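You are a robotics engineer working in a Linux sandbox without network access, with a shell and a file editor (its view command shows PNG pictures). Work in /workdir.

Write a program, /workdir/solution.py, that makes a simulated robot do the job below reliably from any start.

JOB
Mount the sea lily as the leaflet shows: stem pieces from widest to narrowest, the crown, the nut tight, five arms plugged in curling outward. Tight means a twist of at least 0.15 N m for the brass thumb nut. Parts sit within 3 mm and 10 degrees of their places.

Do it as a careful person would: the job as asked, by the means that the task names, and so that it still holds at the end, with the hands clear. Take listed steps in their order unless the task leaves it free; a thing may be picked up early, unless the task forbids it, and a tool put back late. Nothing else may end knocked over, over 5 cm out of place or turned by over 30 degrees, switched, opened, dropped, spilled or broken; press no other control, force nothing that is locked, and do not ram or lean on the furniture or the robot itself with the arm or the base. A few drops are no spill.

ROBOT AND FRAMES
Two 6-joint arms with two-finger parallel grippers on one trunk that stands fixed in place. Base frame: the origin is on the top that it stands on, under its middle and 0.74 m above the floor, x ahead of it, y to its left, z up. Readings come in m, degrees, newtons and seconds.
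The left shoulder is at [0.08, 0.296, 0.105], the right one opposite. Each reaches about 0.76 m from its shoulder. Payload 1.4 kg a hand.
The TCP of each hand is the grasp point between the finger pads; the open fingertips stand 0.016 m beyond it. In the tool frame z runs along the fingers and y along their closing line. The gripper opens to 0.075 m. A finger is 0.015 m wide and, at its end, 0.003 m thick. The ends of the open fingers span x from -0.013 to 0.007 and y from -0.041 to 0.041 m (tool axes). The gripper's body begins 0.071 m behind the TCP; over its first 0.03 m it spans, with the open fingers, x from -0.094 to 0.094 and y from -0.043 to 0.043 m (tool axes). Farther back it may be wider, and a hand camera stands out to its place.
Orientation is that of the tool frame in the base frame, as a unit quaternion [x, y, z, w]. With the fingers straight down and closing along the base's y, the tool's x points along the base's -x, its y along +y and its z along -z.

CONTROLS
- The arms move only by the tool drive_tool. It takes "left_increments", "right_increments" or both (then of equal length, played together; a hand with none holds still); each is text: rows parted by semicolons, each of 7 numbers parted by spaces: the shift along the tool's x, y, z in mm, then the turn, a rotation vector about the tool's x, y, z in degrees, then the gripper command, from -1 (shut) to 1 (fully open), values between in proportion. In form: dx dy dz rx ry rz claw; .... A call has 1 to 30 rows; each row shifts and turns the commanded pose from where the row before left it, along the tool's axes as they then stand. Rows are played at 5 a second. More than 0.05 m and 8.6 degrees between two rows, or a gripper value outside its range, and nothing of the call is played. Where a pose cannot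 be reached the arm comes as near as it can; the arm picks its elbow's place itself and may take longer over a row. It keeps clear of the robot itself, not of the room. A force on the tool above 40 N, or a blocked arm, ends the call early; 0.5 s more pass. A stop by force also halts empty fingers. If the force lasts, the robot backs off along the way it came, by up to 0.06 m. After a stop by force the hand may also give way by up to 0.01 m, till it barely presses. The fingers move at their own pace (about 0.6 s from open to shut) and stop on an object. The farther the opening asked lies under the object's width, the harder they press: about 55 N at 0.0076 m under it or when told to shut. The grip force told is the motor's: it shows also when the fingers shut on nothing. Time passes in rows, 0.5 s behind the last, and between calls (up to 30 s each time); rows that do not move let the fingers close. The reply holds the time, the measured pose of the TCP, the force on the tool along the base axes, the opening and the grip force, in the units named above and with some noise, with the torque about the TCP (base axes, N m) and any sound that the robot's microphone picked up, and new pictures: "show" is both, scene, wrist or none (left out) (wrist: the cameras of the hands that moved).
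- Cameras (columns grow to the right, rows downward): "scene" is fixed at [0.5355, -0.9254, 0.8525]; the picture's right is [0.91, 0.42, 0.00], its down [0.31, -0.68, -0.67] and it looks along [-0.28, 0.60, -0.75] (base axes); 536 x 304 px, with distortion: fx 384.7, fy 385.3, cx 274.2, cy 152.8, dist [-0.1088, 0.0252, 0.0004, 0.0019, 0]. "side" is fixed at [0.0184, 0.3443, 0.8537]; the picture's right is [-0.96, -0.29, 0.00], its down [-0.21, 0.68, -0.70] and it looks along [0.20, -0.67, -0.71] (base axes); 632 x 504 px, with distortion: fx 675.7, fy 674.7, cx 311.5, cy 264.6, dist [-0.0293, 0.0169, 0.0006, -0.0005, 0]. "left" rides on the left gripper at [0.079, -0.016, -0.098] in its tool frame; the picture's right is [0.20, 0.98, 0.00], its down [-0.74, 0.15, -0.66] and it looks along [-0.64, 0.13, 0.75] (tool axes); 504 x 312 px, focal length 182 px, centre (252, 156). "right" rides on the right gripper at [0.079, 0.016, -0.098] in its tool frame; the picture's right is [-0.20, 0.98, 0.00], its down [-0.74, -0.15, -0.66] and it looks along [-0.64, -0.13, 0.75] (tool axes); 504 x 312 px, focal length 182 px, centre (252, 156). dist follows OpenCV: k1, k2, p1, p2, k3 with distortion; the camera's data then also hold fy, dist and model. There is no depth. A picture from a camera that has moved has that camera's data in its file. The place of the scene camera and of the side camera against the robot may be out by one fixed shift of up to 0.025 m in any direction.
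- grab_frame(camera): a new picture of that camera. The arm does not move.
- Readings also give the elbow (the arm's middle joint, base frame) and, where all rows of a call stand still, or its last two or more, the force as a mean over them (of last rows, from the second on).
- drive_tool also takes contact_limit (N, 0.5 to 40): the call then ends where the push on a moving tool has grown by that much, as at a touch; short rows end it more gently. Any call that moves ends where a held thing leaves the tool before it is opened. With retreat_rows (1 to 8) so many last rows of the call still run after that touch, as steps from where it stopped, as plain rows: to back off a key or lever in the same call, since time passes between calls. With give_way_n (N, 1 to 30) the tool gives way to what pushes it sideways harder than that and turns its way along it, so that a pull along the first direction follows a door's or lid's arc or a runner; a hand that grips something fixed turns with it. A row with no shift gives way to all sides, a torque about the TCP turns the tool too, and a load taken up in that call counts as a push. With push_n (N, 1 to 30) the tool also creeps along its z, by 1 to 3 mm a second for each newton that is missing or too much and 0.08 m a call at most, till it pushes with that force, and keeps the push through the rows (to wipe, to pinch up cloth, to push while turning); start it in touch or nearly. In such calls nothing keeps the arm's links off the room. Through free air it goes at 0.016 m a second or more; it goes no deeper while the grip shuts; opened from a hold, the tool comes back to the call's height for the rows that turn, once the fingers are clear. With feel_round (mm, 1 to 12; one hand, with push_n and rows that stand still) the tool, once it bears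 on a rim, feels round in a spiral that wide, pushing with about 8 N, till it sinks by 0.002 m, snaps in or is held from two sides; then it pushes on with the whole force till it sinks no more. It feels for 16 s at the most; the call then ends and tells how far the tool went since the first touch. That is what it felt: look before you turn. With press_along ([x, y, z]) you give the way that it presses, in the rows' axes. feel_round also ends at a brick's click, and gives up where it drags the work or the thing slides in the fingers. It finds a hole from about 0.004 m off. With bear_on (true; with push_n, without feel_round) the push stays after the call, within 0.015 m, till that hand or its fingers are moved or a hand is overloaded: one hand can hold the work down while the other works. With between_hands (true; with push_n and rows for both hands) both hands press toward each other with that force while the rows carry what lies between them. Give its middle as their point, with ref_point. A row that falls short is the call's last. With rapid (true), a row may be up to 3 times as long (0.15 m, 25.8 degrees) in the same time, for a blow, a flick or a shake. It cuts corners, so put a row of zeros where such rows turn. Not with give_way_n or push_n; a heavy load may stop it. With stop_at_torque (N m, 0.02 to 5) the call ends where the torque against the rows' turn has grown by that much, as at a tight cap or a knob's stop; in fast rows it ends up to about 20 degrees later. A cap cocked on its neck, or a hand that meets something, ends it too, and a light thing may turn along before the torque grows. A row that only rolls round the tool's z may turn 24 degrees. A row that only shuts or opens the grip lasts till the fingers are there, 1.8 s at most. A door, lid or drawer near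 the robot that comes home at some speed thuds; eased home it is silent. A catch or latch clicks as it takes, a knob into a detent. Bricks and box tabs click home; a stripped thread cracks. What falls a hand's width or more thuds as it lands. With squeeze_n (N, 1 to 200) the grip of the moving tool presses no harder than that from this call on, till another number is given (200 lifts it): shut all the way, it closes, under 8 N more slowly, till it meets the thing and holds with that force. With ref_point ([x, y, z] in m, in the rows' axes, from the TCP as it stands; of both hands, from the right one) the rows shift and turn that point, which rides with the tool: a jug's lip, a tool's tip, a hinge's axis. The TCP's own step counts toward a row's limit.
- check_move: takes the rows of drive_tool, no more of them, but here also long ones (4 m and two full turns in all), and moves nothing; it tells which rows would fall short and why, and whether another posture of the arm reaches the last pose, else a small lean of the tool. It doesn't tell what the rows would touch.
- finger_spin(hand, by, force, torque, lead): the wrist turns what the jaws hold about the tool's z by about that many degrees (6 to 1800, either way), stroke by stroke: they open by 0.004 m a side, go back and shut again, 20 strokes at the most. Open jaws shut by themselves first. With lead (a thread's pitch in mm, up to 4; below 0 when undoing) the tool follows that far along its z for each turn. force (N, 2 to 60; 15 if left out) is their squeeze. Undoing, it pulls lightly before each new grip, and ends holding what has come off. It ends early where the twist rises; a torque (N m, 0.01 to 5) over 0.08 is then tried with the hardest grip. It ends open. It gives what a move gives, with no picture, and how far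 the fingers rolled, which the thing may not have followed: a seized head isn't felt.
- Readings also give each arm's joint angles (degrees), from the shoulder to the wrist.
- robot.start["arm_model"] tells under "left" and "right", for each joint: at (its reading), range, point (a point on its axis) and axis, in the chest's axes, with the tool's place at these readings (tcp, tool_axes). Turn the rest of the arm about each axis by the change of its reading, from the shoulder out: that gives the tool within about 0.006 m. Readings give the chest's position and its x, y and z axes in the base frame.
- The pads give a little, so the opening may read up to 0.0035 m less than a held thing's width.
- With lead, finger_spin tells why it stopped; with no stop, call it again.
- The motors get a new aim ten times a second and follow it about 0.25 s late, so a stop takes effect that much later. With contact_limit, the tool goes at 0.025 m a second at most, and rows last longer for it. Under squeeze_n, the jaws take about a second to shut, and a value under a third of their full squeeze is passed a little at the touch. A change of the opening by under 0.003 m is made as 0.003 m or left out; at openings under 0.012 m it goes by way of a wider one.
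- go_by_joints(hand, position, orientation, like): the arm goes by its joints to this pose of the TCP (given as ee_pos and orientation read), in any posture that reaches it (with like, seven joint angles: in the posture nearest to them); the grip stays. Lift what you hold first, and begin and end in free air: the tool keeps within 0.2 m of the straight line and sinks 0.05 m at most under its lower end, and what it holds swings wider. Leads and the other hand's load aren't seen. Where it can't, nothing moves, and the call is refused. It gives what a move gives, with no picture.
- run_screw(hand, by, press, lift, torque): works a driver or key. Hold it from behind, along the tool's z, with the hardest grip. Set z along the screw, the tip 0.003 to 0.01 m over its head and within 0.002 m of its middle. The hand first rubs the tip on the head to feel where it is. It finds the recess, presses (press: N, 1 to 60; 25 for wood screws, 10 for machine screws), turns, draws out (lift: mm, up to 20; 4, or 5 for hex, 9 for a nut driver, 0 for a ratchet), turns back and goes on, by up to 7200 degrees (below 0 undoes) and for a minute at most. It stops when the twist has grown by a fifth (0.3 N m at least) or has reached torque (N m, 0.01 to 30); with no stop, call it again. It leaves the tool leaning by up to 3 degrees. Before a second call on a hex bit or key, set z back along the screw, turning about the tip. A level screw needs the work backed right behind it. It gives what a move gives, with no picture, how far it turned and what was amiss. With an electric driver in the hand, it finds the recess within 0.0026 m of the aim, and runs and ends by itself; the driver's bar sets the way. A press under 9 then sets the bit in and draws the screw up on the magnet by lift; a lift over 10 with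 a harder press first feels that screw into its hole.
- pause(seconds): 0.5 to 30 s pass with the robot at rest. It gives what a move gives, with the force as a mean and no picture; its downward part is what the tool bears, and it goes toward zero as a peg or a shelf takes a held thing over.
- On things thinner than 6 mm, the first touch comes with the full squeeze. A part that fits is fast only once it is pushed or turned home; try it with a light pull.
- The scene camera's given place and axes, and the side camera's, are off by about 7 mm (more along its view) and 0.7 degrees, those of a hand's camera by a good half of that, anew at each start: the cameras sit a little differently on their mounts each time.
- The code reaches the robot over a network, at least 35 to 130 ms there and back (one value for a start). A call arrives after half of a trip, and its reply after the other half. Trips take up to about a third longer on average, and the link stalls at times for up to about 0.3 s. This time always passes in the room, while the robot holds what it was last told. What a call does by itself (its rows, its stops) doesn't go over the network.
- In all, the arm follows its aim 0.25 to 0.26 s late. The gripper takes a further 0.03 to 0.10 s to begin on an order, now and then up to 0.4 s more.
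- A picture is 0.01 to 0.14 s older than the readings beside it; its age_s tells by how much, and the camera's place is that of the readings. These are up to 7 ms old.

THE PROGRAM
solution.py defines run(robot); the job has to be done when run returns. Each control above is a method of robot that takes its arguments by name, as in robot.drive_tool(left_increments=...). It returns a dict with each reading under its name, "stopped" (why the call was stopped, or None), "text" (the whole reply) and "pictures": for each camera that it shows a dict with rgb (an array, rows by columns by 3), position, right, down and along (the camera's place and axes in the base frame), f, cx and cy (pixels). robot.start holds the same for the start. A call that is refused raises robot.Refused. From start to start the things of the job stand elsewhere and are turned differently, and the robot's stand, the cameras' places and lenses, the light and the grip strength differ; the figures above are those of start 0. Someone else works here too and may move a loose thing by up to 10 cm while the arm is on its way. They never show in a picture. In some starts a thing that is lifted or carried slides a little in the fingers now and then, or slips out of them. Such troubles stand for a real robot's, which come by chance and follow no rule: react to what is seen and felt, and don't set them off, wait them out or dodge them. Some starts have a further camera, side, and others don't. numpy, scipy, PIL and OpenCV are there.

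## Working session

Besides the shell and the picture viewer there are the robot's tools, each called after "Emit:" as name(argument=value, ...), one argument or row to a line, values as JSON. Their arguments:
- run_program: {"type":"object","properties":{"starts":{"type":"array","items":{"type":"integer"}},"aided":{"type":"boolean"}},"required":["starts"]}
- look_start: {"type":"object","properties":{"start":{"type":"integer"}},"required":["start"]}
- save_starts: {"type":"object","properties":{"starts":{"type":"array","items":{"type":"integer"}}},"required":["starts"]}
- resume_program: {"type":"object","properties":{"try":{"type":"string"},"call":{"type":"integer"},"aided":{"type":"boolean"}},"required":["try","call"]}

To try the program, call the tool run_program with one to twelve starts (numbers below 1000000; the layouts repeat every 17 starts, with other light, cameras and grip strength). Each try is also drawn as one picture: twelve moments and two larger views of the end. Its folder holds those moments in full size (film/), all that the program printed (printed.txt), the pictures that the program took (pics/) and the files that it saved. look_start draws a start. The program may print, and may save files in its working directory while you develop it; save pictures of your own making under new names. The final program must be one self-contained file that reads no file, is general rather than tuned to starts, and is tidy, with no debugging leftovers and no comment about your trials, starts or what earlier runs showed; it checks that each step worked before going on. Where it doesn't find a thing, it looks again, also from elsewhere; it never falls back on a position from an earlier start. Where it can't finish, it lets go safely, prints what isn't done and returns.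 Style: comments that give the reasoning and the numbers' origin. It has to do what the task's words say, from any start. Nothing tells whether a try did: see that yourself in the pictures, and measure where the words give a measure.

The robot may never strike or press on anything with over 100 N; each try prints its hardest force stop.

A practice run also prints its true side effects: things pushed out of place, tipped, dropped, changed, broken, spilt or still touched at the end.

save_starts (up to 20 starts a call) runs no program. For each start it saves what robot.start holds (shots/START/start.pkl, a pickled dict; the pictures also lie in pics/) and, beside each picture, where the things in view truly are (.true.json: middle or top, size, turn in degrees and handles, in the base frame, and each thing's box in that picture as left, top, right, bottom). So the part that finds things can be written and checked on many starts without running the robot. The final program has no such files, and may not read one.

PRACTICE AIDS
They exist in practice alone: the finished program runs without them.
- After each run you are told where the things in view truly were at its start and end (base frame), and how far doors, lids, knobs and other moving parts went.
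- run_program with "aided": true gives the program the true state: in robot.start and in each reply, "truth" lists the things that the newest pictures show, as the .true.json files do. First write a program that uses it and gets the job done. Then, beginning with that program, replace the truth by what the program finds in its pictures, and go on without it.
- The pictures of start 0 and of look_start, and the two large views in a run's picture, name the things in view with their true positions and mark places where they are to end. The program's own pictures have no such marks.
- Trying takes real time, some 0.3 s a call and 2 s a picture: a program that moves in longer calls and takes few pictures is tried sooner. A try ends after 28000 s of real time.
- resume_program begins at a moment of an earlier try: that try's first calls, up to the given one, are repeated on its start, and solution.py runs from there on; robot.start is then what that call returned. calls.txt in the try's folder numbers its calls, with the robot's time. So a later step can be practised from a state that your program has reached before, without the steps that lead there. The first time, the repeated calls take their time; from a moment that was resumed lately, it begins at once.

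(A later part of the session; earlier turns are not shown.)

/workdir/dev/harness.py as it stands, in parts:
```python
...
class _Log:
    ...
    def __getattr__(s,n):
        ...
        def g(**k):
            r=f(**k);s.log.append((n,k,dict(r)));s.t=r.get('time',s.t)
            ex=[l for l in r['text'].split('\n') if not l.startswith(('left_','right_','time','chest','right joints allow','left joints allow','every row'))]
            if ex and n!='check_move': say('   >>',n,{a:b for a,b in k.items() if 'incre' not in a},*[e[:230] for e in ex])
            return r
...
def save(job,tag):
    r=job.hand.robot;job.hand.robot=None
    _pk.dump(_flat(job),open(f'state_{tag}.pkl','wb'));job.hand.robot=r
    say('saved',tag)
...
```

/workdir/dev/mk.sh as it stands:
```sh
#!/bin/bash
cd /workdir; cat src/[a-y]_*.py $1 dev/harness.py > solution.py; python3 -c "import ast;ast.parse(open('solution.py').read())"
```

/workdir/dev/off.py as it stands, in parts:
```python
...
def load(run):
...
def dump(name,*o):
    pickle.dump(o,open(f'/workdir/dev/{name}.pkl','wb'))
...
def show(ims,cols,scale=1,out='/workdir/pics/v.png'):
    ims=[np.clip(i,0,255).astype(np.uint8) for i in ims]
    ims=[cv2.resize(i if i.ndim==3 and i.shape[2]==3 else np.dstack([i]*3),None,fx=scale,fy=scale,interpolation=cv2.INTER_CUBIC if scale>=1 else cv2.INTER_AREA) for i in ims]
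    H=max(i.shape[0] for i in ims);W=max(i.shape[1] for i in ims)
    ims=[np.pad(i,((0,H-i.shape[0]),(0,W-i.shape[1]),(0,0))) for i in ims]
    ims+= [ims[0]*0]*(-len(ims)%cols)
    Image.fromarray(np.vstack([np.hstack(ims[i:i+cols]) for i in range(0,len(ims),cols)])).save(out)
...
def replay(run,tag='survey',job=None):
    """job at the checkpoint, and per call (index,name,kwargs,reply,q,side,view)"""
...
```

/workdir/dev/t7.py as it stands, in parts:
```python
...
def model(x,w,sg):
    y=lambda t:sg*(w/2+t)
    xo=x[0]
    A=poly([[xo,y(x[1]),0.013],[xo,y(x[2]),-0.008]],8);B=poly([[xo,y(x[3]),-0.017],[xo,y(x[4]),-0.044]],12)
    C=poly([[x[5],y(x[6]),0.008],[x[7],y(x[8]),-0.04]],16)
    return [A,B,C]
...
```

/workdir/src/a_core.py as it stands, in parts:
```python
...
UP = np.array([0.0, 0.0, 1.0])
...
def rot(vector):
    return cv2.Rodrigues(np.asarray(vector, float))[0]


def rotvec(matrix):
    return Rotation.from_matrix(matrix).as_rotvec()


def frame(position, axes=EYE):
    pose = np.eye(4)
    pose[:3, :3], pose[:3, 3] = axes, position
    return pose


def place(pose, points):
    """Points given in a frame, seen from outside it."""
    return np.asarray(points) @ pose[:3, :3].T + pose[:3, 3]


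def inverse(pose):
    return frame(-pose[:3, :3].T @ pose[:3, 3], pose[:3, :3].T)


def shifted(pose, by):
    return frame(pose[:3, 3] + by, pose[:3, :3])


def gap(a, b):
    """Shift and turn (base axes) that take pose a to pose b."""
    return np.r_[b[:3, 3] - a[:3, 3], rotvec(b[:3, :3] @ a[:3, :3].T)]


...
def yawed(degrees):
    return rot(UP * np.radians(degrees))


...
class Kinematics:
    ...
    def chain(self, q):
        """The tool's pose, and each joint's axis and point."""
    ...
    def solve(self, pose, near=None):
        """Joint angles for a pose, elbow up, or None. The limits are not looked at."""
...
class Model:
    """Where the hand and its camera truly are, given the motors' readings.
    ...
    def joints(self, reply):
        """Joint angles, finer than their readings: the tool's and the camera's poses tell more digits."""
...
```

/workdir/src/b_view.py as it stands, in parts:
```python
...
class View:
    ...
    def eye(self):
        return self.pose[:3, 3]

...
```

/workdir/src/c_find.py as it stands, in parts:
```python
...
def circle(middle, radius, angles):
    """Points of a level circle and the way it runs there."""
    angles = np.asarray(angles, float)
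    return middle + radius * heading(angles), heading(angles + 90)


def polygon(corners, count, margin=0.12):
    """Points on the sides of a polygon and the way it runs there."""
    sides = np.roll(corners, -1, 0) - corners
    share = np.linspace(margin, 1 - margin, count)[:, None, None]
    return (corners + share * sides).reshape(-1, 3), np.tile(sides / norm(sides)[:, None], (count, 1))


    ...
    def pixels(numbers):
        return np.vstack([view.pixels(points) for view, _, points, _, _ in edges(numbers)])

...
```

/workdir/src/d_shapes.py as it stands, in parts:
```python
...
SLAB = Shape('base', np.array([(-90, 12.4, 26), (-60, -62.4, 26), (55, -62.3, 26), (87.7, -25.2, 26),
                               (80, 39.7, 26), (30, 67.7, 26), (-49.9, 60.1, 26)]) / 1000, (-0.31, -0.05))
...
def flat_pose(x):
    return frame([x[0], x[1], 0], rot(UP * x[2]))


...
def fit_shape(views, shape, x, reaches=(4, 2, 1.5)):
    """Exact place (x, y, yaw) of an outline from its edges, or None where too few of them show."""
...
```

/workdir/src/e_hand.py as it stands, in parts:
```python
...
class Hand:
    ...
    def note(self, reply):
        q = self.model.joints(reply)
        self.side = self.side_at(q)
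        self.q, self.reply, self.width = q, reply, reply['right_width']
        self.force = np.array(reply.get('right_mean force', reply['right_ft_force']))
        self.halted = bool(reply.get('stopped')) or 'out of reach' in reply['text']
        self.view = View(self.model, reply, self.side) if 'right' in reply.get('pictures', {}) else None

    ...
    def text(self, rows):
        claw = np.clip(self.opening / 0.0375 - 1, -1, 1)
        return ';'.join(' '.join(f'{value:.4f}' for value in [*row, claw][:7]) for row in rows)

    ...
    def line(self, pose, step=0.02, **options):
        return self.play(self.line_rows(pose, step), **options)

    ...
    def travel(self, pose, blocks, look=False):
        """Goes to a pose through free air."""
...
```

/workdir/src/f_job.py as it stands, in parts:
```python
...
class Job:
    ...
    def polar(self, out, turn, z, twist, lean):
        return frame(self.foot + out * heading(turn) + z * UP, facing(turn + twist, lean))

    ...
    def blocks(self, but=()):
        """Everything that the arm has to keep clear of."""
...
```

View /workdir/pics/v.png

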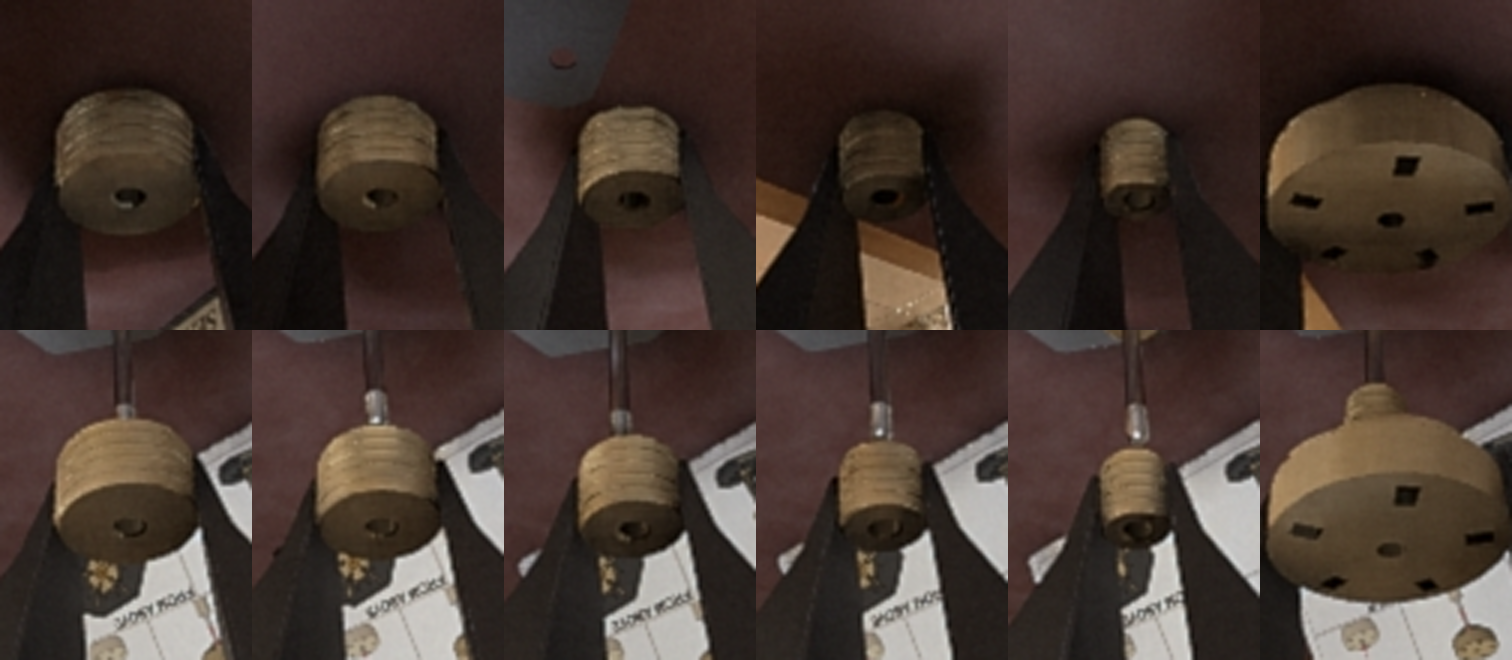

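```bash
cd /workdir && sed -i "s/if not l.startswith(('left_'/if not l.startswith(('stops so far','left_'/" dev/harness.py && cat > dev/x4.py <<'E'

def run(robot):
    job=Job(robot);hand=job.hand;arm=hand.arm
    hand.travel(job.polar(0.30,-60,0.2,0,30),job.blocks())
    # commanded pose from the rows so far
    P=arm.chain(hand.model.joints(robot.start))[0]
    def apply(P,text):
        for r in text.split(';'):
            v=np.array(r.split(),float);P=P@frame(v[:3]/1000,rot(np.radians(v[3:6])))
        return P
    for n,k,r in robot.log[1:]: P=apply(P,k['right_increments'])
    c=arm.solve(P,hand.q);c0=c.copy();rng=np.random.default_rng(1);out=[]
    def go(cs,tag):
        nonlocal P,c
        rows=[];last=P
        for q in cs:
            p=arm.chain(q)[0];s=inverse(last)@p;rows.append([*s[:3,3]*1000,*np.degrees(rotvec(s[:3,:3]))]);last=p
        t=hand.text(rows);hand.note(robot.drive_tool(right_increments=t));P=apply(P,t);c=cs[-1]
        out.append((tag,np.degrees(np.array(cs)-c0),np.degrees(hand.q-c0),hand.force))
    D=np.pi/180
    # staircase
    for s in [1]*12+[-1]*24+[1]*12: go([c+s*0.12*D*np.array([1,1,-1,1,1,1])],'stair')
    # random walks
    for i in range(60):
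        t=c0+rng.uniform(-1.3,1.3,6)*D;n=(1,3,6)[i%3]
        go(list(np.linspace(c,t,n+1)[1:]),'rand%d'%n)
    # dither
    for i in range(24):
        t=c0+rng.uniform(-1.3,1.3,6)*D;per=(1,2,3)[i%3];k=np.arange(29)
        amp=np.linspace(1.3,0.1,29)*np.where(k//per%2,1,-1)
        go([t+a*D*np.array([1,1,-1,1,1,1]) for a in amp]+[t],'dither%d'%per)
    _pk.dump(out,open('fr.pkl','wb'))
E
dev/mk.sh dev/x4.py
```

```text
(no output)
```

Emit:
run_program(
  starts=[0,10],
)

```text
start 0: the program ran to its end; ended at 281 s after 133 calls; force stops 0; side effects: none; picture: runs/012_start0/film.png
truly, at the start (base frame, m): sea lily base middle [0.33, -0.26, 0.088], turned -54.0 degrees; widest stem piece middle [0.163, -0.26, 0.01], turned -56.0 degrees; wide stem piece middle [0.236, -0.085, 0.01], turned -50.0 degrees; middling stem piece middle [0.102, -0.186, 0.01], turned -78.0 degrees; narrow stem piece middle [0.153, -0.389, 0.01], turned -59.0 degrees; narrowest stem piece middle [0.283, -0.115, 0.01], turned -17.0 degrees; sea lily crown middle [0.317, -0.536, 0.015], turned -9.0 degrees; feathery arm middle [0.468, -0.415, 0.056], turned 67.0 degrees; feathery arm middle [0.5, -0.428, 0.056], turned 67.0 degrees; feathery arm middle [0.531, -0.442, 0.056], turned 67.0 degrees; feathery arm middle [0.562, -0.455, 0.056], turned 67.0 degrees; feathery arm middle [0.594, -0.468, 0.056], turned 67.0 degrees; brass thumb nut middle [0.239, -0.422, 0.006], turned -122.0 degrees; arm holder middle [0.524, -0.459, 0.011], turned -23.0 degrees
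truly, at the end (base frame, m): sea lily base middle [0.33, -0.26, 0.088], turned -54.0 degrees; widest stem piece middle [0.163, -0.26, 0.01], turned -56.0 degrees; wide stem piece middle [0.236, -0.085, 0.01], turned -50.0 degrees; middling stem piece middle [0.102, -0.186, 0.01], turned -78.0 degrees; narrow stem piece middle [0.153, -0.389, 0.01], turned -59.0 degrees; narrowest stem piece middle [0.283, -0.115, 0.01], turned -17.0 degrees; sea lily crown middle [0.317, -0.536, 0.015], turned -9.0 degrees; feathery arm middle [0.468, -0.415, 0.056], turned 67.0 degrees; feathery arm middle [0.5, -0.428, 0.056], turned 67.0 degrees; feathery arm middle [0.531, -0.442, 0.056], turned 67.0 degrees; feathery arm middle [0.562, -0.455, 0.056], turned 67.0 degrees; feathery arm middle [0.594, -0.468, 0.056], turned 67.0 degrees; brass thumb nut middle [0.239, -0.422, 0.006], turned -122.0 degrees; arm holder middle [0.524, -0.459, 0.011], turned -23.0 degrees

start 10: the program ran to its end; ended at 273 s after 133 calls; force stops 0; side effects: none; picture: runs/012_start10/film.png
truly, at the start (base frame, m): sea lily base middle [0.34, -0.251, 0.088], turned -64.0 degrees; widest stem piece middle [0.134, -0.262, 0.01], turned -58.0 degrees; wide stem piece middle [0.237, -0.131, 0.01], turned -50.0 degrees; middling stem piece middle [0.149, -0.046, 0.01], turned -9.0 degrees; narrow stem piece middle [0.241, -0.407, 0.01], turned -66.0 degrees; narrowest stem piece middle [0.181, -0.19, 0.01], turned -67.0 degrees; sea lily crown middle [0.376, -0.489, 0.015], turned -53.0 degrees; feathery arm middle [0.567, -0.356, 0.056], turned 17.0 degrees; feathery arm middle [0.577, -0.389, 0.056], turned 17.0 degrees; feathery arm middle [0.587, -0.421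, 0.056], turned 17.0 degrees; feathery arm middle [0.597, -0.454, 0.056], turned 17.0 degrees; feathery arm middle [0.607, -0.486, 0.056], turned 17.0 degrees; brass thumb nut middle [0.317, -0.4, 0.006], turned -115.0 degrees; arm holder middle [0.569, -0.427, 0.011], turned -73.0 degrees
truly, at the end (base frame, m): sea lily base middle [0.34, -0.251, 0.088], turned -64.0 degrees; widest stem piece middle [0.134, -0.262, 0.01], turned -58.0 degrees; wide stem piece middle [0.237, -0.131, 0.01], turned -50.0 degrees; middling stem piece middle [0.149, -0.046, 0.01], turned -9.0 degrees; narrow stem piece middle [0.241, -0.407, 0.01], turned -66.0 degrees; narrowest stem piece middle [0.181, -0.19, 0.01], turned -67.0 degrees; sea lily crown middle [0.376, -0.489, 0.015], turned -53.0 degrees; feathery arm middle [0.567, -0.356, 0.056], turned 17.0 degrees; feathery arm middle [0.577, -0.389, 0.056], turned 17.0 degrees; feathery arm middle [0.587, -0.421, 0.056], turned 17.0 degrees; feathery arm middle [0.597, -0.454, 0.056], turned 17.0 degrees; feathery arm middle [0.607, -0.486, 0.056], turned 17.0 degrees; brass thumb nut middle [0.317, -0.4, 0.006], turned -115.0 degrees; arm holder middle [0.569, -0.427, 0.011], turned -73.0 degrees
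```

```bash
cd /workdir && cat > dev/v3.py <<'E'
exec(open('/workdir/dev/off.py').read())
from PIL import ImageDraw
W=250;im=Image.new('RGB',(6*W,4*W),'white');d=ImageDraw.Draw(im)
for r,s in enumerate((0,10)):
    O=pickle.load(open(f'/workdir/runs/012_start{s}/fr.pkl','rb'))
    c=np.array([o[1][-1] for o in O]);q=np.array([o[2] for o in O]);tag=np.array([o[0] for o in O])
    for j in range(6):
        def P(x,y,row,sc=1.6): return (j*W+W/2+x/sc*W/2,row*W+W/2-y/sc*W/2)
        for row in(2*r,2*r+1):
            d.rectangle([j*W,row*W,j*W+W,row*W+W],outline='gray');d.line([P(-1.6,0,row),P(1.6,0,row)],fill='lightgray');d.line([P(0,-1.6,row),P(0,1.6,row)],fill='lightgray')
        pts=[P(c[i,j],q[i,j],2*r) for i in range(48)];d.line(pts,fill='blue')
        for p in pts:d.ellipse([p[0]-1.5,p[1]-1.5,p[0]+1.5,p[1]+1.5],fill='blue')
        for i in range(48,108):
            p=P((c[i,j]-q[i-1,j])/1.5,c[i,j]-q[i,j],2*r+1);d.ellipse([p[0]-2,p[1]-2,p[0]+2,p[1]+2],fill=dict(rand1='red',rand3='green',rand6='blue')[tag[i]])
    for t in('dither1','dither2','dither3'):
        e=(c-q)[tag==t];print(s,t,e.mean(0),e.std(0))
im.save('/workdir/pics/v.png')
E
python3 dev/v3.py
```

```text
0 dither1 [-0.01  0.18 -0.39  0.37 -0.05 -0.33] [0.06 0.09 0.11 0.09 0.13 0.26]
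0 dither2 [-0.01  0.2  -0.39  0.44 -0.07 -0.35] [0.06 0.1  0.11 0.13 0.13 0.22]
0 dither3 [-0.05  0.26 -0.47  0.45 -0.07 -0.46] [0.1  0.15 0.12 0.09 0.19 0.19]
10 dither1 [-0.17  0.2  -0.3   0.26 -0.13 -0.37] [0.07 0.17 0.13 0.12 0.15 0.21]
10 dither2 [-0.2   0.23 -0.41  0.41 -0.2  -0.54] [0.06 0.19 0.24 0.14 0.09 0.16]
10 dither3 [-0.09  0.24 -0.41  0.38 -0.07 -0.44] [0.1  0.14 0.15 0.14 0.12 0.18]
```

View /workdir/pics/v.png

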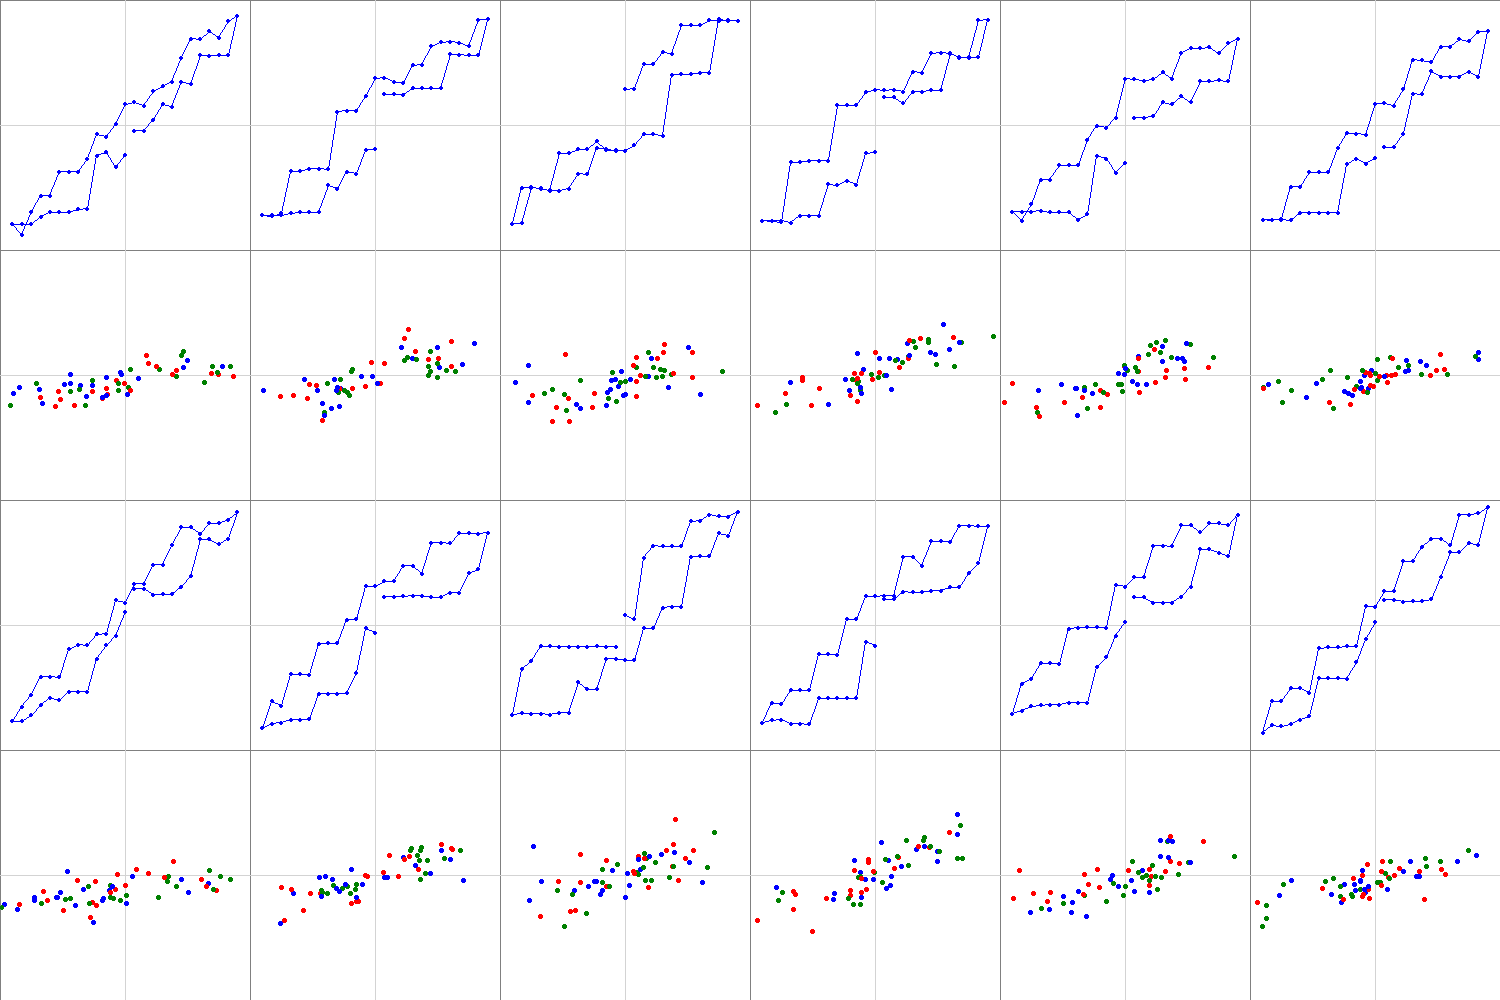

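```bash
cd /workdir && cat > dev/v3.py <<'E'
exec(open('/workdir/dev/off.py').read())
for r,s in enumerate((0,10)):
    O=pickle.load(open(f'/workdir/runs/012_start{s}/fr.pkl','rb'))
    L=pickle.load(open(f'/workdir/runs/012_start{s}/log.pkl','rb'));m=Model(L[0][2]);arm=m.arm
    c0=m.joints(L[2][2])-np.radians(O[0][2]);P0=arm.chain(c0)[0]
    S=np.r_[[1000]*3,[57.3]*3];Rr=np.kron(np.eye(2),yawed(-60))
    c=np.array([gap(P0,arm.chain(c0+np.radians(o[1][-1]))[0])@Rr*S for o in O]);q=np.array([gap(P0,arm.chain(c0+np.radians(o[2]))[0])@Rr*S for o in O]);tag=np.array([o[0] for o in O])
    if r==0:
        for i in range(0,36): print(i,c[i],(c-q)[i],O[i][1][-1]-O[i][2])
    for t in('rand1','rand3','rand6','dither1','dither2','dither3'):
        e=(c-q)[tag==t];print(s,t,e.mean(0),e.std(0))
E
python3 dev/v3.py
```

```text
0 [ 0.06  0.39 -0.09 -0.05  0.11 -0.04] [-0.11  1.29  0.56  0.2  -0.31 -0.17] [ 0.2  -0.27  0.2  -0.24  0.03  0.41]
1 [ 0.12  0.78 -0.18 -0.09  0.23 -0.09] [-0.05  1.68  0.47  0.15 -0.2  -0.21] [ 0.32 -0.15  0.08 -0.12  0.15  0.53]
2 [ 0.17  1.18 -0.26 -0.14  0.34 -0.13] [ 0.03  1.23  0.9   0.03 -0.11 -0.24] [ 0.29 -0.03 -0.15  0.08  0.25  0.47]
3 [ 0.23  1.57 -0.35 -0.19  0.45 -0.18] [ 0.26  0.69  0.84 -0.11 -0.11  0.05] [ 0.21  0.01 -0.17  0.06  0.19  0.08]
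4 [ 0.29  1.96 -0.44 -0.24  0.57 -0.22] [ 0.31  1.17  0.76 -0.18 -0.    0.02] [ 0.36  0.13 -0.29  0.18  0.33  0.21]
5 [ 0.34  2.36 -0.52 -0.29  0.68 -0.27] [ 0.36 -0.08  0.4  -0.3   0.15 -0.04] [ 0.17  0.25 -0.36  0.27  0.35  0.03]
6 [ 0.4   2.75 -0.61 -0.34  0.79 -0.31] [ 0.41  0.33  0.31 -0.38  0.26 -0.15] [ 0.32  0.37 -0.48  0.39  0.55  0.22]
7 [ 0.45  3.15 -0.7  -0.39  0.9  -0.35] [ 0.3  -0.51  0.41 -0.17 -0.05 -0.43] [ 0.07  0.05 -0.13  0.05  0.4   0.34]
8 [ 0.51  3.54 -0.78 -0.44  1.01 -0.4 ] [ 0.21 -0.08  0.35 -0.22  0.1  -0.47] [ 0.2   0.18 -0.27  0.22  0.52  0.47]
9 [ 0.56  3.94 -0.87 -0.49  1.13 -0.44] [ 0.33  0.23  0.27 -0.3   0.2  -0.46] [ 0.3   0.31 -0.4   0.33  0.63  0.52]
10 [ 0.62  4.33 -0.95 -0.55  1.24 -0.48] [ 0.38  0.67  0.18 -0.33  0.31 -0.56] [ 0.43  0.43 -0.52  0.45  0.76  0.7 ]
11 [ 0.67  4.73 -1.04 -0.6   1.35 -0.53] [ 0.32 -0.55  0.48 -0.17 -0.02 -0.33] [ 0.04  0.08 -0.18  0.09  0.33  0.24]
12 [ 0.62  4.33 -0.95 -0.55  1.24 -0.48] [ 0.26 -0.74  0.53 -0.17 -0.13 -0.26] [-0.01 -0.03 -0.06 -0.02  0.28  0.13]
13 [ 0.56  3.94 -0.87 -0.49  1.13 -0.44] [ 0.13 -0.27  0.85 -0.19  0.11 -0.17] [ 0.08  0.19 -0.4   0.34  0.28  0.13]
14 [ 0.51  3.54 -0.78 -0.44  1.01 -0.4 ] [-0.01 -0.9   1.07 -0.08 -0.03 -0.15] [-0.12  0.03 -0.26  0.21  0.08 -0.02]
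15 [ 0.45  3.15 -0.7  -0.39  0.9  -0.35] [ 0.01 -0.72  1.12  0.01 -0.18 -0.09] [-0.14 -0.11 -0.12  0.04 -0.02 -0.04]
16 [ 0.4   2.75 -0.61 -0.34  0.79 -0.31] [ 0.01 -1.15  1.21  0.06 -0.29 -0.05] [-0.27 -0.22 -0.   -0.09 -0.14 -0.16]
17 [ 0.34  2.36 -0.52 -0.29  0.68 -0.27] [ 0.04 -0.23  1.16  0.16 -0.38  0.03] [-0.14 -0.29  0.1  -0.2  -0.21 -0.08]
18 [ 0.29  1.96 -0.44 -0.24  0.57 -0.22] [-0.09  0.04  0.84 -0.11 -0.22  0.24] [ 0.05 -0.17  0.02 -0.07  0.01 -0.23]
19 [ 0.23  1.57 -0.35 -0.19  0.45 -0.18] [-0.12  0.21  0.85  0.   -0.32  0.39] [-0.01 -0.28  0.15 -0.2  -0.19 -0.36]
20 [ 0.17  1.18 -0.26 -0.14  0.34 -0.13] [ 0.14  0.2   1.36  0.16 -0.3   0.13] [-0.07 -0.18 -0.07 -0.06 -0.23 -0.1 ]
21 [ 0.12  0.78 -0.18 -0.09  0.23 -0.09] [ 0.09  0.89  1.47  0.3  -0.44  0.16] [-0.01 -0.31  0.07 -0.21 -0.32 -0.01]
22 [ 0.06  0.39 -0.09 -0.05  0.11 -0.04] [-0.12  0.29  1.67  0.35 -0.58  0.2 ] [-0.17 -0.48  0.21 -0.33 -0.47 -0.16]
23 [0. 0. 0. 0. 0. 0.] [-0.17  0.06  1.76  0.41 -0.69  0.26] [-0.27 -0.6   0.33 -0.45 -0.59 -0.27]
24 [-0.06 -0.39  0.09  0.05 -0.11  0.04] [ 0.23 -0.06  1.05  0.21 -0.64 -0.03] [-0.13 -0.49  0.38 -0.54 -0.21  0.01]
25 [-0.12 -0.78  0.18  0.09 -0.23  0.09] [ 0.22  0.02  0.79  0.13 -0.55  0.13] [-0.09 -0.42  0.36 -0.49 -0.2  -0.13]
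26 [-0.18 -1.18  0.26  0.14 -0.34  0.13] [ 0.17 -0.47  0.88  0.19 -0.66  0.16] [-0.24 -0.54  0.48 -0.61 -0.35 -0.25]
27 [-0.24 -1.57  0.35  0.18 -0.46  0.18] [ 0.06  0.45  0.82  0.18 -0.76  0.26] [-0.05 -0.65  0.62 -0.73 -0.29 -0.18]
28 [-0.3  -1.96  0.44  0.23 -0.58  0.22] [ 0.64  0.27  0.63  0.08 -0.22  0.04] [ 0.   -0.03 -0.04 -0.15 -0.08  0.  ]
29 [-0.36 -2.35  0.53  0.27 -0.69  0.27] [ 0.58 -0.12  0.79  0.12 -0.35  0.09] [-0.12 -0.16  0.07 -0.26 -0.2  -0.12]
30 [-0.42 -2.74  0.62  0.31 -0.81  0.31] [ 0.52 -0.52  0.88  0.17 -0.46  0.13] [-0.24 -0.28  0.19 -0.38 -0.32 -0.24]
31 [-0.49 -3.13  0.71  0.35 -0.93  0.36] [ 0.46  0.34  0.92  0.15 -0.56  0.23] [-0.05 -0.37  0.29 -0.48 -0.26 -0.17]
32 [-0.55 -3.52  0.8   0.39 -1.04  0.4 ] [ 0.4  -0.05  1.01  0.19 -0.68  0.27] [-0.17 -0.49  0.41 -0.6  -0.38 -0.29]
33 [-0.61 -3.91  0.89  0.44 -1.16  0.45] [ 0.13  0.07  1.18  0.16 -0.18  0.01] [-0.09 -0.07 -0.16  0.05 -0.19 -0.  ]
34 [-0.67 -4.3   0.98  0.48 -1.28  0.49] [ 0.12  0.63  1.01  0.03 -0.26  0.22] [ 0.08 -0.15 -0.02 -0.08 -0.09 -0.1 ]
35 [-0.74 -4.69  1.07  0.52 -1.4   0.54] [ 0.06 -0.12  1.14  0.17 -0.39  0.2 ] [-0.17 -0.29  0.11 -0.21 -0.33 -0.23]
0 rand1 [ 0.2  -0.31  0.37  0.08 -0.06 -0.01] [1.4  1.17 1.72 0.24 0.44 0.19]
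0 rand3 [-0.23 -0.56  0.29 -0.07  0.02 -0.06] [1.1  1.17 1.2  0.24 0.33 0.23]
0 rand6 [-0.21 -0.61  0.92 -0.01 -0.08 -0.08] [0.79 0.82 1.48 0.2  0.37 0.23]
0 dither1 [-0.09 -0.18  0.77 -0.13  0.17  0.3 ] [0.32 0.3  0.4  0.11 0.05 0.25]
0 dither2 [-0.31 -0.14  0.57 -0.13  0.25  0.32] [0.35 0.27 0.2  0.13 0.12 0.17]
0 dither3 [-0.03 -0.42  0.67 -0.19  0.25  0.37] [0.42 0.27 0.33 0.14 0.13 0.21]
10 rand1 [ 0.05 -0.97  0.11 -0.03 -0.07 -0.09] [1.19 1.13 1.53 0.22 0.43 0.21]
10 rand3 [-0.26 -1.05 -0.25 -0.02  0.12 -0.08] [1.24 0.87 1.65 0.2  0.43 0.23]
10 rand6 [-0.46 -1.24  0.27  0.02  0.02 -0.15] [1.03 0.86 1.19 0.24 0.34 0.28]
10 dither1 [ 0.16 -0.83  0.32 -0.08  0.17  0.22] [0.35 0.34 0.45 0.08 0.16 0.22]
10 dither2 [-0.08 -0.91  0.54 -0.11  0.25  0.36] [0.6  0.28 0.39 0.08 0.11 0.13]
10 dither3 [ 0.06 -0.61  0.59 -0.18  0.22  0.32] [0.34 0.52 0.51 0.11 0.12 0.19]
```

```bash
cd /workdir && python3 - <<'E'
s=open('dev/x4.py').read()
i=s.index("    # staircase")
s=s[:i]+'''    P0=arm.chain(c0)[0]
    def tq(d): return arm.solve(shifted(P0,d),c0)
    pats={'A':np.array([1,1,-1,1,1,1.]),'B':np.array([.5,1,-1,1,.8,.8])}
    for name,(n,a0,a1,per,pat) in dict(a=(8,1,1,1,'A'),b=(8,1.5,1.5,1,'A'),c=(8,2.2,2.2,1,'B'),d=(12,1.5,0.3,1,'B'),e=(12,2.4,0.6,1,'B'),f=(8,0.6,0.6,1,'A'),g=(12,1,0.5,2,'B'),h=(24,2,0.3,1,'B'),i=(8,0,0,1,'A')).items():
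        for i in range(17):
            t=tq(np.r_[rng.uniform(-1.5,1.5,2),rng.uniform(-4,4)]/1000);k=np.arange(n)
            amp=np.linspace(a0,a1,n)*np.where(k//per%2,1,-1)
            base=c+(t-c)*np.minimum(1,(k[:,None]+1)/(n*0.6))
            go(list(base+amp[:,None]*D*pats[pat])+[t],name)
    _pk.dump(out,open('fr.pkl','wb'))
'''
open('dev/x4.py','w').write(s)
E
dev/mk.sh dev/x4.py
cat > dev/v3.py <<'E'
exec(open('/workdir/dev/off.py').read())
for run in sorted(glob.glob(f'/workdir/runs/{sys.argv[1]}_*')):
    O=pickle.load(open(f'{run}/fr.pkl','rb'))
    L=pickle.load(open(f'{run}/log.pkl','rb'));m=Model(L[0][2]);arm=m.arm
    c0=m.joints(L[2][2])-np.radians(O[0][2]);P0=arm.chain(c0)[0]
    S=np.r_[[1000]*3,[57.3]*3];Rr=np.kron(np.eye(2),yawed(-60))
    c=np.array([gap(P0,arm.chain(c0+np.radians(o[1][-1]))[0])@Rr*S for o in O]);q=np.array([gap(P0,arm.chain(c0+np.radians(o[2]))[0])@Rr*S for o in O]);tag=np.array([o[0] for o in O])
    for t in sorted(set(tag)):
        e=(c-q)[tag==t][1:];print(run[-3:],t,e.mean(0),e.std(0),np.array([o[3] for o in O])[tag==t].std(0))
E
```

```text
(no output)
```

Emit:
run_program(
  starts=[0,10],
  aided=true,
)

```text
start 0: the program ran to its end; ended at 473 s after 154 calls; force stops 0; side effects: none; picture: runs/013_start0/film.png
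truly, at the start (base frame, m): sea lily base middle [0.33, -0.26, 0.088], turned -54.0 degrees; widest stem piece middle [0.163, -0.26, 0.01], turned -56.0 degrees; wide stem piece middle [0.236, -0.085, 0.01], turned -50.0 degrees; middling stem piece middle [0.102, -0.186, 0.01], turned -78.0 degrees; narrow stem piece middle [0.153, -0.389, 0.01], turned -59.0 degrees; narrowest stem piece middle [0.283, -0.115, 0.01], turned -17.0 degrees; sea lily crown middle [0.317, -0.536, 0.015], turned -9.0 degrees; feathery arm middle [0.468, -0.415, 0.056], turned 67.0 degrees; feathery arm middle [0.5, -0.428, 0.056], turned 67.0 degrees; feathery arm middle [0.531, -0.442, 0.056], turned 67.0 degrees; feathery arm middle [0.562, -0.455, 0.056], turned 67.0 degrees; feathery arm middle [0.594, -0.468, 0.056], turned 67.0 degrees; brass thumb nut middle [0.239, -0.422, 0.006], turned -122.0 degrees; arm holder middle [0.524, -0.459, 0.011], turned -23.0 degrees
truly, at the end (base frame, m): sea lily base middle [0.33, -0.26, 0.088], turned -54.0 degrees; widest stem piece middle [0.163, -0.26, 0.01], turned -56.0 degrees; wide stem piece middle [0.236, -0.085, 0.01], turned -50.0 degrees; middling stem piece middle [0.102, -0.186, 0.01], turned -78.0 degrees; narrow stem piece middle [0.153, -0.389, 0.01], turned -59.0 degrees; narrowest stem piece middle [0.283, -0.115, 0.01], turned -17.0 degrees; sea lily crown middle [0.317, -0.536, 0.015], turned -9.0 degrees; feathery arm middle [0.468, -0.415, 0.056], turned 67.0 degrees; feathery arm middle [0.5, -0.428, 0.056], turned 67.0 degrees; feathery arm middle [0.531, -0.442, 0.056], turned 67.0 degrees; feathery arm middle [0.562, -0.455, 0.056], turned 67.0 degrees; feathery arm middle [0.594, -0.468, 0.056], turned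 67.0 degrees; brass thumb nut middle [0.239, -0.422, 0.006], turned -122.0 degrees; arm holder middle [0.524, -0.459, 0.011], turned -23.0 degrees

start 10: the program ran to its end; ended at 463 s after 154 calls; force stops 0; side effects: none; picture: runs/013_start10/film.png
truly, at the start (base frame, m): sea lily base middle [0.34, -0.251, 0.088], turned -64.0 degrees; widest stem piece middle [0.134, -0.262, 0.01], turned -58.0 degrees; wide stem piece middle [0.237, -0.131, 0.01], turned -50.0 degrees; middling stem piece middle [0.149, -0.046, 0.01], turned -9.0 degrees; narrow stem piece middle [0.241, -0.407, 0.01], turned -66.0 degrees; narrowest stem piece middle [0.181, -0.19, 0.01], turned -67.0 degrees; sea lily crown middle [0.376, -0.489, 0.015], turned -53.0 degrees; feathery arm middle [0.567, -0.356, 0.056], turned 17.0 degrees; feathery arm middle [0.577, -0.389, 0.056], turned 17.0 degrees; feathery arm middle [0.587, -0.421, 0.056], turned 17.0 degrees; feathery arm middle [0.597, -0.454, 0.056], turned 17.0 degrees; feathery arm middle [0.607, -0.486, 0.056], turned 17.0 degrees; brass thumb nut middle [0.317, -0.4, 0.006], turned -115.0 degrees; arm holder middle [0.569, -0.427, 0.011], turned -73.0 degrees
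truly, at the end (base frame, m): sea lily base middle [0.34, -0.251, 0.088], turned -64.0 degrees; widest stem piece middle [0.134, -0.262, 0.01], turned -58.0 degrees; wide stem piece middle [0.237, -0.131, 0.01], turned -50.0 degrees; middling stem piece middle [0.149, -0.046, 0.01], turned -9.0 degrees; narrow stem piece middle [0.241, -0.407, 0.01], turned -66.0 degrees; narrowest stem piece middle [0.181, -0.19, 0.01], turned -67.0 degrees; sea lily crown middle [0.376, -0.489, 0.015], turned -53.0 degrees; feathery arm middle [0.567, -0.356, 0.056], turned 17.0 degrees; feathery arm middle [0.577, -0.389, 0.056], turned 17.0 degrees; feathery arm middle [0.587, -0.421, 0.056], turned 17.0 degrees; feathery arm middle [0.597, -0.454, 0.056], turned 17.0 degrees; feathery arm middle [0.607, -0.486, 0.056], turned 17.0 degrees; brass thumb nut middle [0.317, -0.4, 0.006], turned -115.0 degrees; arm holder middle [0.569, -0.427, 0.011], turned -73.0 degrees
```

```bash
cd /workdir && python3 dev/v3.py 013
```

```text
rt0 a [ 0.75 -0.65  1.13  0.17 -0.26  0.1 ] [0.33 0.49 0.41 0.12 0.11 0.13] [1.08 2.37 2.44]
rt0 b [ 0.8  -0.33  1.6   0.13 -0.21  0.13] [0.36 0.33 0.29 0.13 0.09 0.12] [1.72 2.14 2.44]
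rt0 c [ 0.25 -1.07  1.76  0.09 -0.17  0.1 ] [0.43 0.49 0.48 0.08 0.15 0.18] [1.43 1.57 1.81]
rt0 d [ 0.69 -1.1   2.01  0.   -0.02  0.07] [0.35 0.31 0.32 0.06 0.07 0.1 ] [0.68 0.92 1.11]
rt0 e [ 0.46 -1.46  2.61  0.05 -0.12  0.15] [0.29 0.44 0.46 0.06 0.08 0.09] [1.14 1.65 1.88]
rt0 f [ 0.38 -1.58  1.94 -0.01 -0.11  0.17] [0.21 0.37 0.55 0.1  0.15 0.09] [0.97 0.97 1.6 ]
rt0 g [ 0.4  -0.75  1.25 -0.18 -0.18  0.26] [0.37 0.59 0.32 0.13 0.11 0.13] [1.13 1.34 2.24]
rt0 h [ 0.77 -3.08  1.09 -0.27 -0.11  0.23] [0.45 1.31 0.32 0.07 0.09 0.12] [0.66 1.32 1.37]
rt0 i [ 0.51 -5.03  1.33 -0.24 -0.19  0.19] [0.62 0.56 0.92 0.05 0.23 0.07] [0.78 1.23 1.44]
t10 a [ 0.48 -1.13  0.74  0.08 -0.19  0.03] [0.53 0.47 0.54 0.12 0.11 0.1 ] [1.21 2.41 2.58]
t10 b [ 0.74 -0.78  0.97  0.08 -0.24  0.13] [0.61 0.53 0.41 0.08 0.09 0.12] [1.73 1.77 2.5 ]
t10 c [ 0.65 -1.2   0.61  0.07 -0.11  0.13] [0.55 0.55 0.46 0.14 0.09 0.14] [1.04 1.35 2.33]
t10 d [ 0.76 -1.51  0.74  0.14 -0.09  0.09] [0.42 0.36 0.57 0.11 0.06 0.1 ] [0.97 1.31 1.89]
t10 e [ 1.14 -1.82  1.37  0.11 -0.19  0.17] [0.63 0.38 0.53 0.08 0.09 0.1 ] [1.83 2.05 2.77]
t10 f [ 1.69 -1.82  0.97  0.15 -0.22  0.18] [0.33 0.6  0.9  0.1  0.12 0.08] [1.04 1.15 1.4 ]
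t10 g [ 1.82 -0.97 -0.33 -0.06 -0.25  0.29] [0.39 0.3  0.59 0.15 0.1  0.09] [1.23 1.76 2.09]
t10 h [ 2.04 -3.28 -0.41 -0.17 -0.21  0.27] [0.43 1.44 0.52 0.07 0.07 0.11] [0.87 1.07 1.68]
t10 i [ 1.72 -5.26 -0.75 -0.1  -0.29  0.13] [0.77 0.41 0.88 0.03 0.25 0.09] [0.81 1.36 1.55]
```

```bash
cd /workdir && cat > dev/v2.py <<'E'
exec(open('/workdir/dev/off.py').read())
job,C=replay('011_start0')
ims=[]
print(job.base*1000)
for i in (25,40,102,118,131,185,205,31,92,108,125,179,199):
    v=C[i]['v'];b=fit_shape([v],SLAB,job.base);print(i,None if b is None else (b-job.base)*1000)
def draw(v,lines,s=3):
    im=cv2.resize(np.clip(v.rgb*1.4,0,255).astype(np.uint8),None,fx=s,fy=s,interpolation=cv2.INTER_CUBIC)
    for pts in lines:
        for p in v.pixels(pts): cv2.circle(im,(int((p[0]+0.5)*s),int((p[1]+0.5)*s)),1,(0,255,0),-1)
    return im
for i in (40,92):
    v=C[i]['v'];ims.append(draw(v,[place(flat_pose(job.base),polygon(SLAB.corners,8)[0]),job.rod+UP*np.linspace(0.036,0.176,8)[:,None]])[:560])
show(ims,1,1)
E
python3 dev/v2.py
```

```text
[ 327.18 -258.83 5343.25]
25 [0.21 0.38 6.53]
40 [-0.33  1.25  9.11]
102 [0.27 0.04 3.79]
118 [ 0.47 -0.95 -1.04]
131 [-0.11  0.94  8.72]
185 [ 0.35 -0.99  2.21]
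205 [ 0.52 -0.1   2.9 ]
31 [ 0.08 -0.25  3.6 ]
92 [0.09 0.06 4.54]
108 [-0.   -0.48  3.3 ]
125 [ 0.35 -0.16  2.43]
179 [0.02 0.17 3.39]
199 [ 0.16 -0.07  2.39]
```

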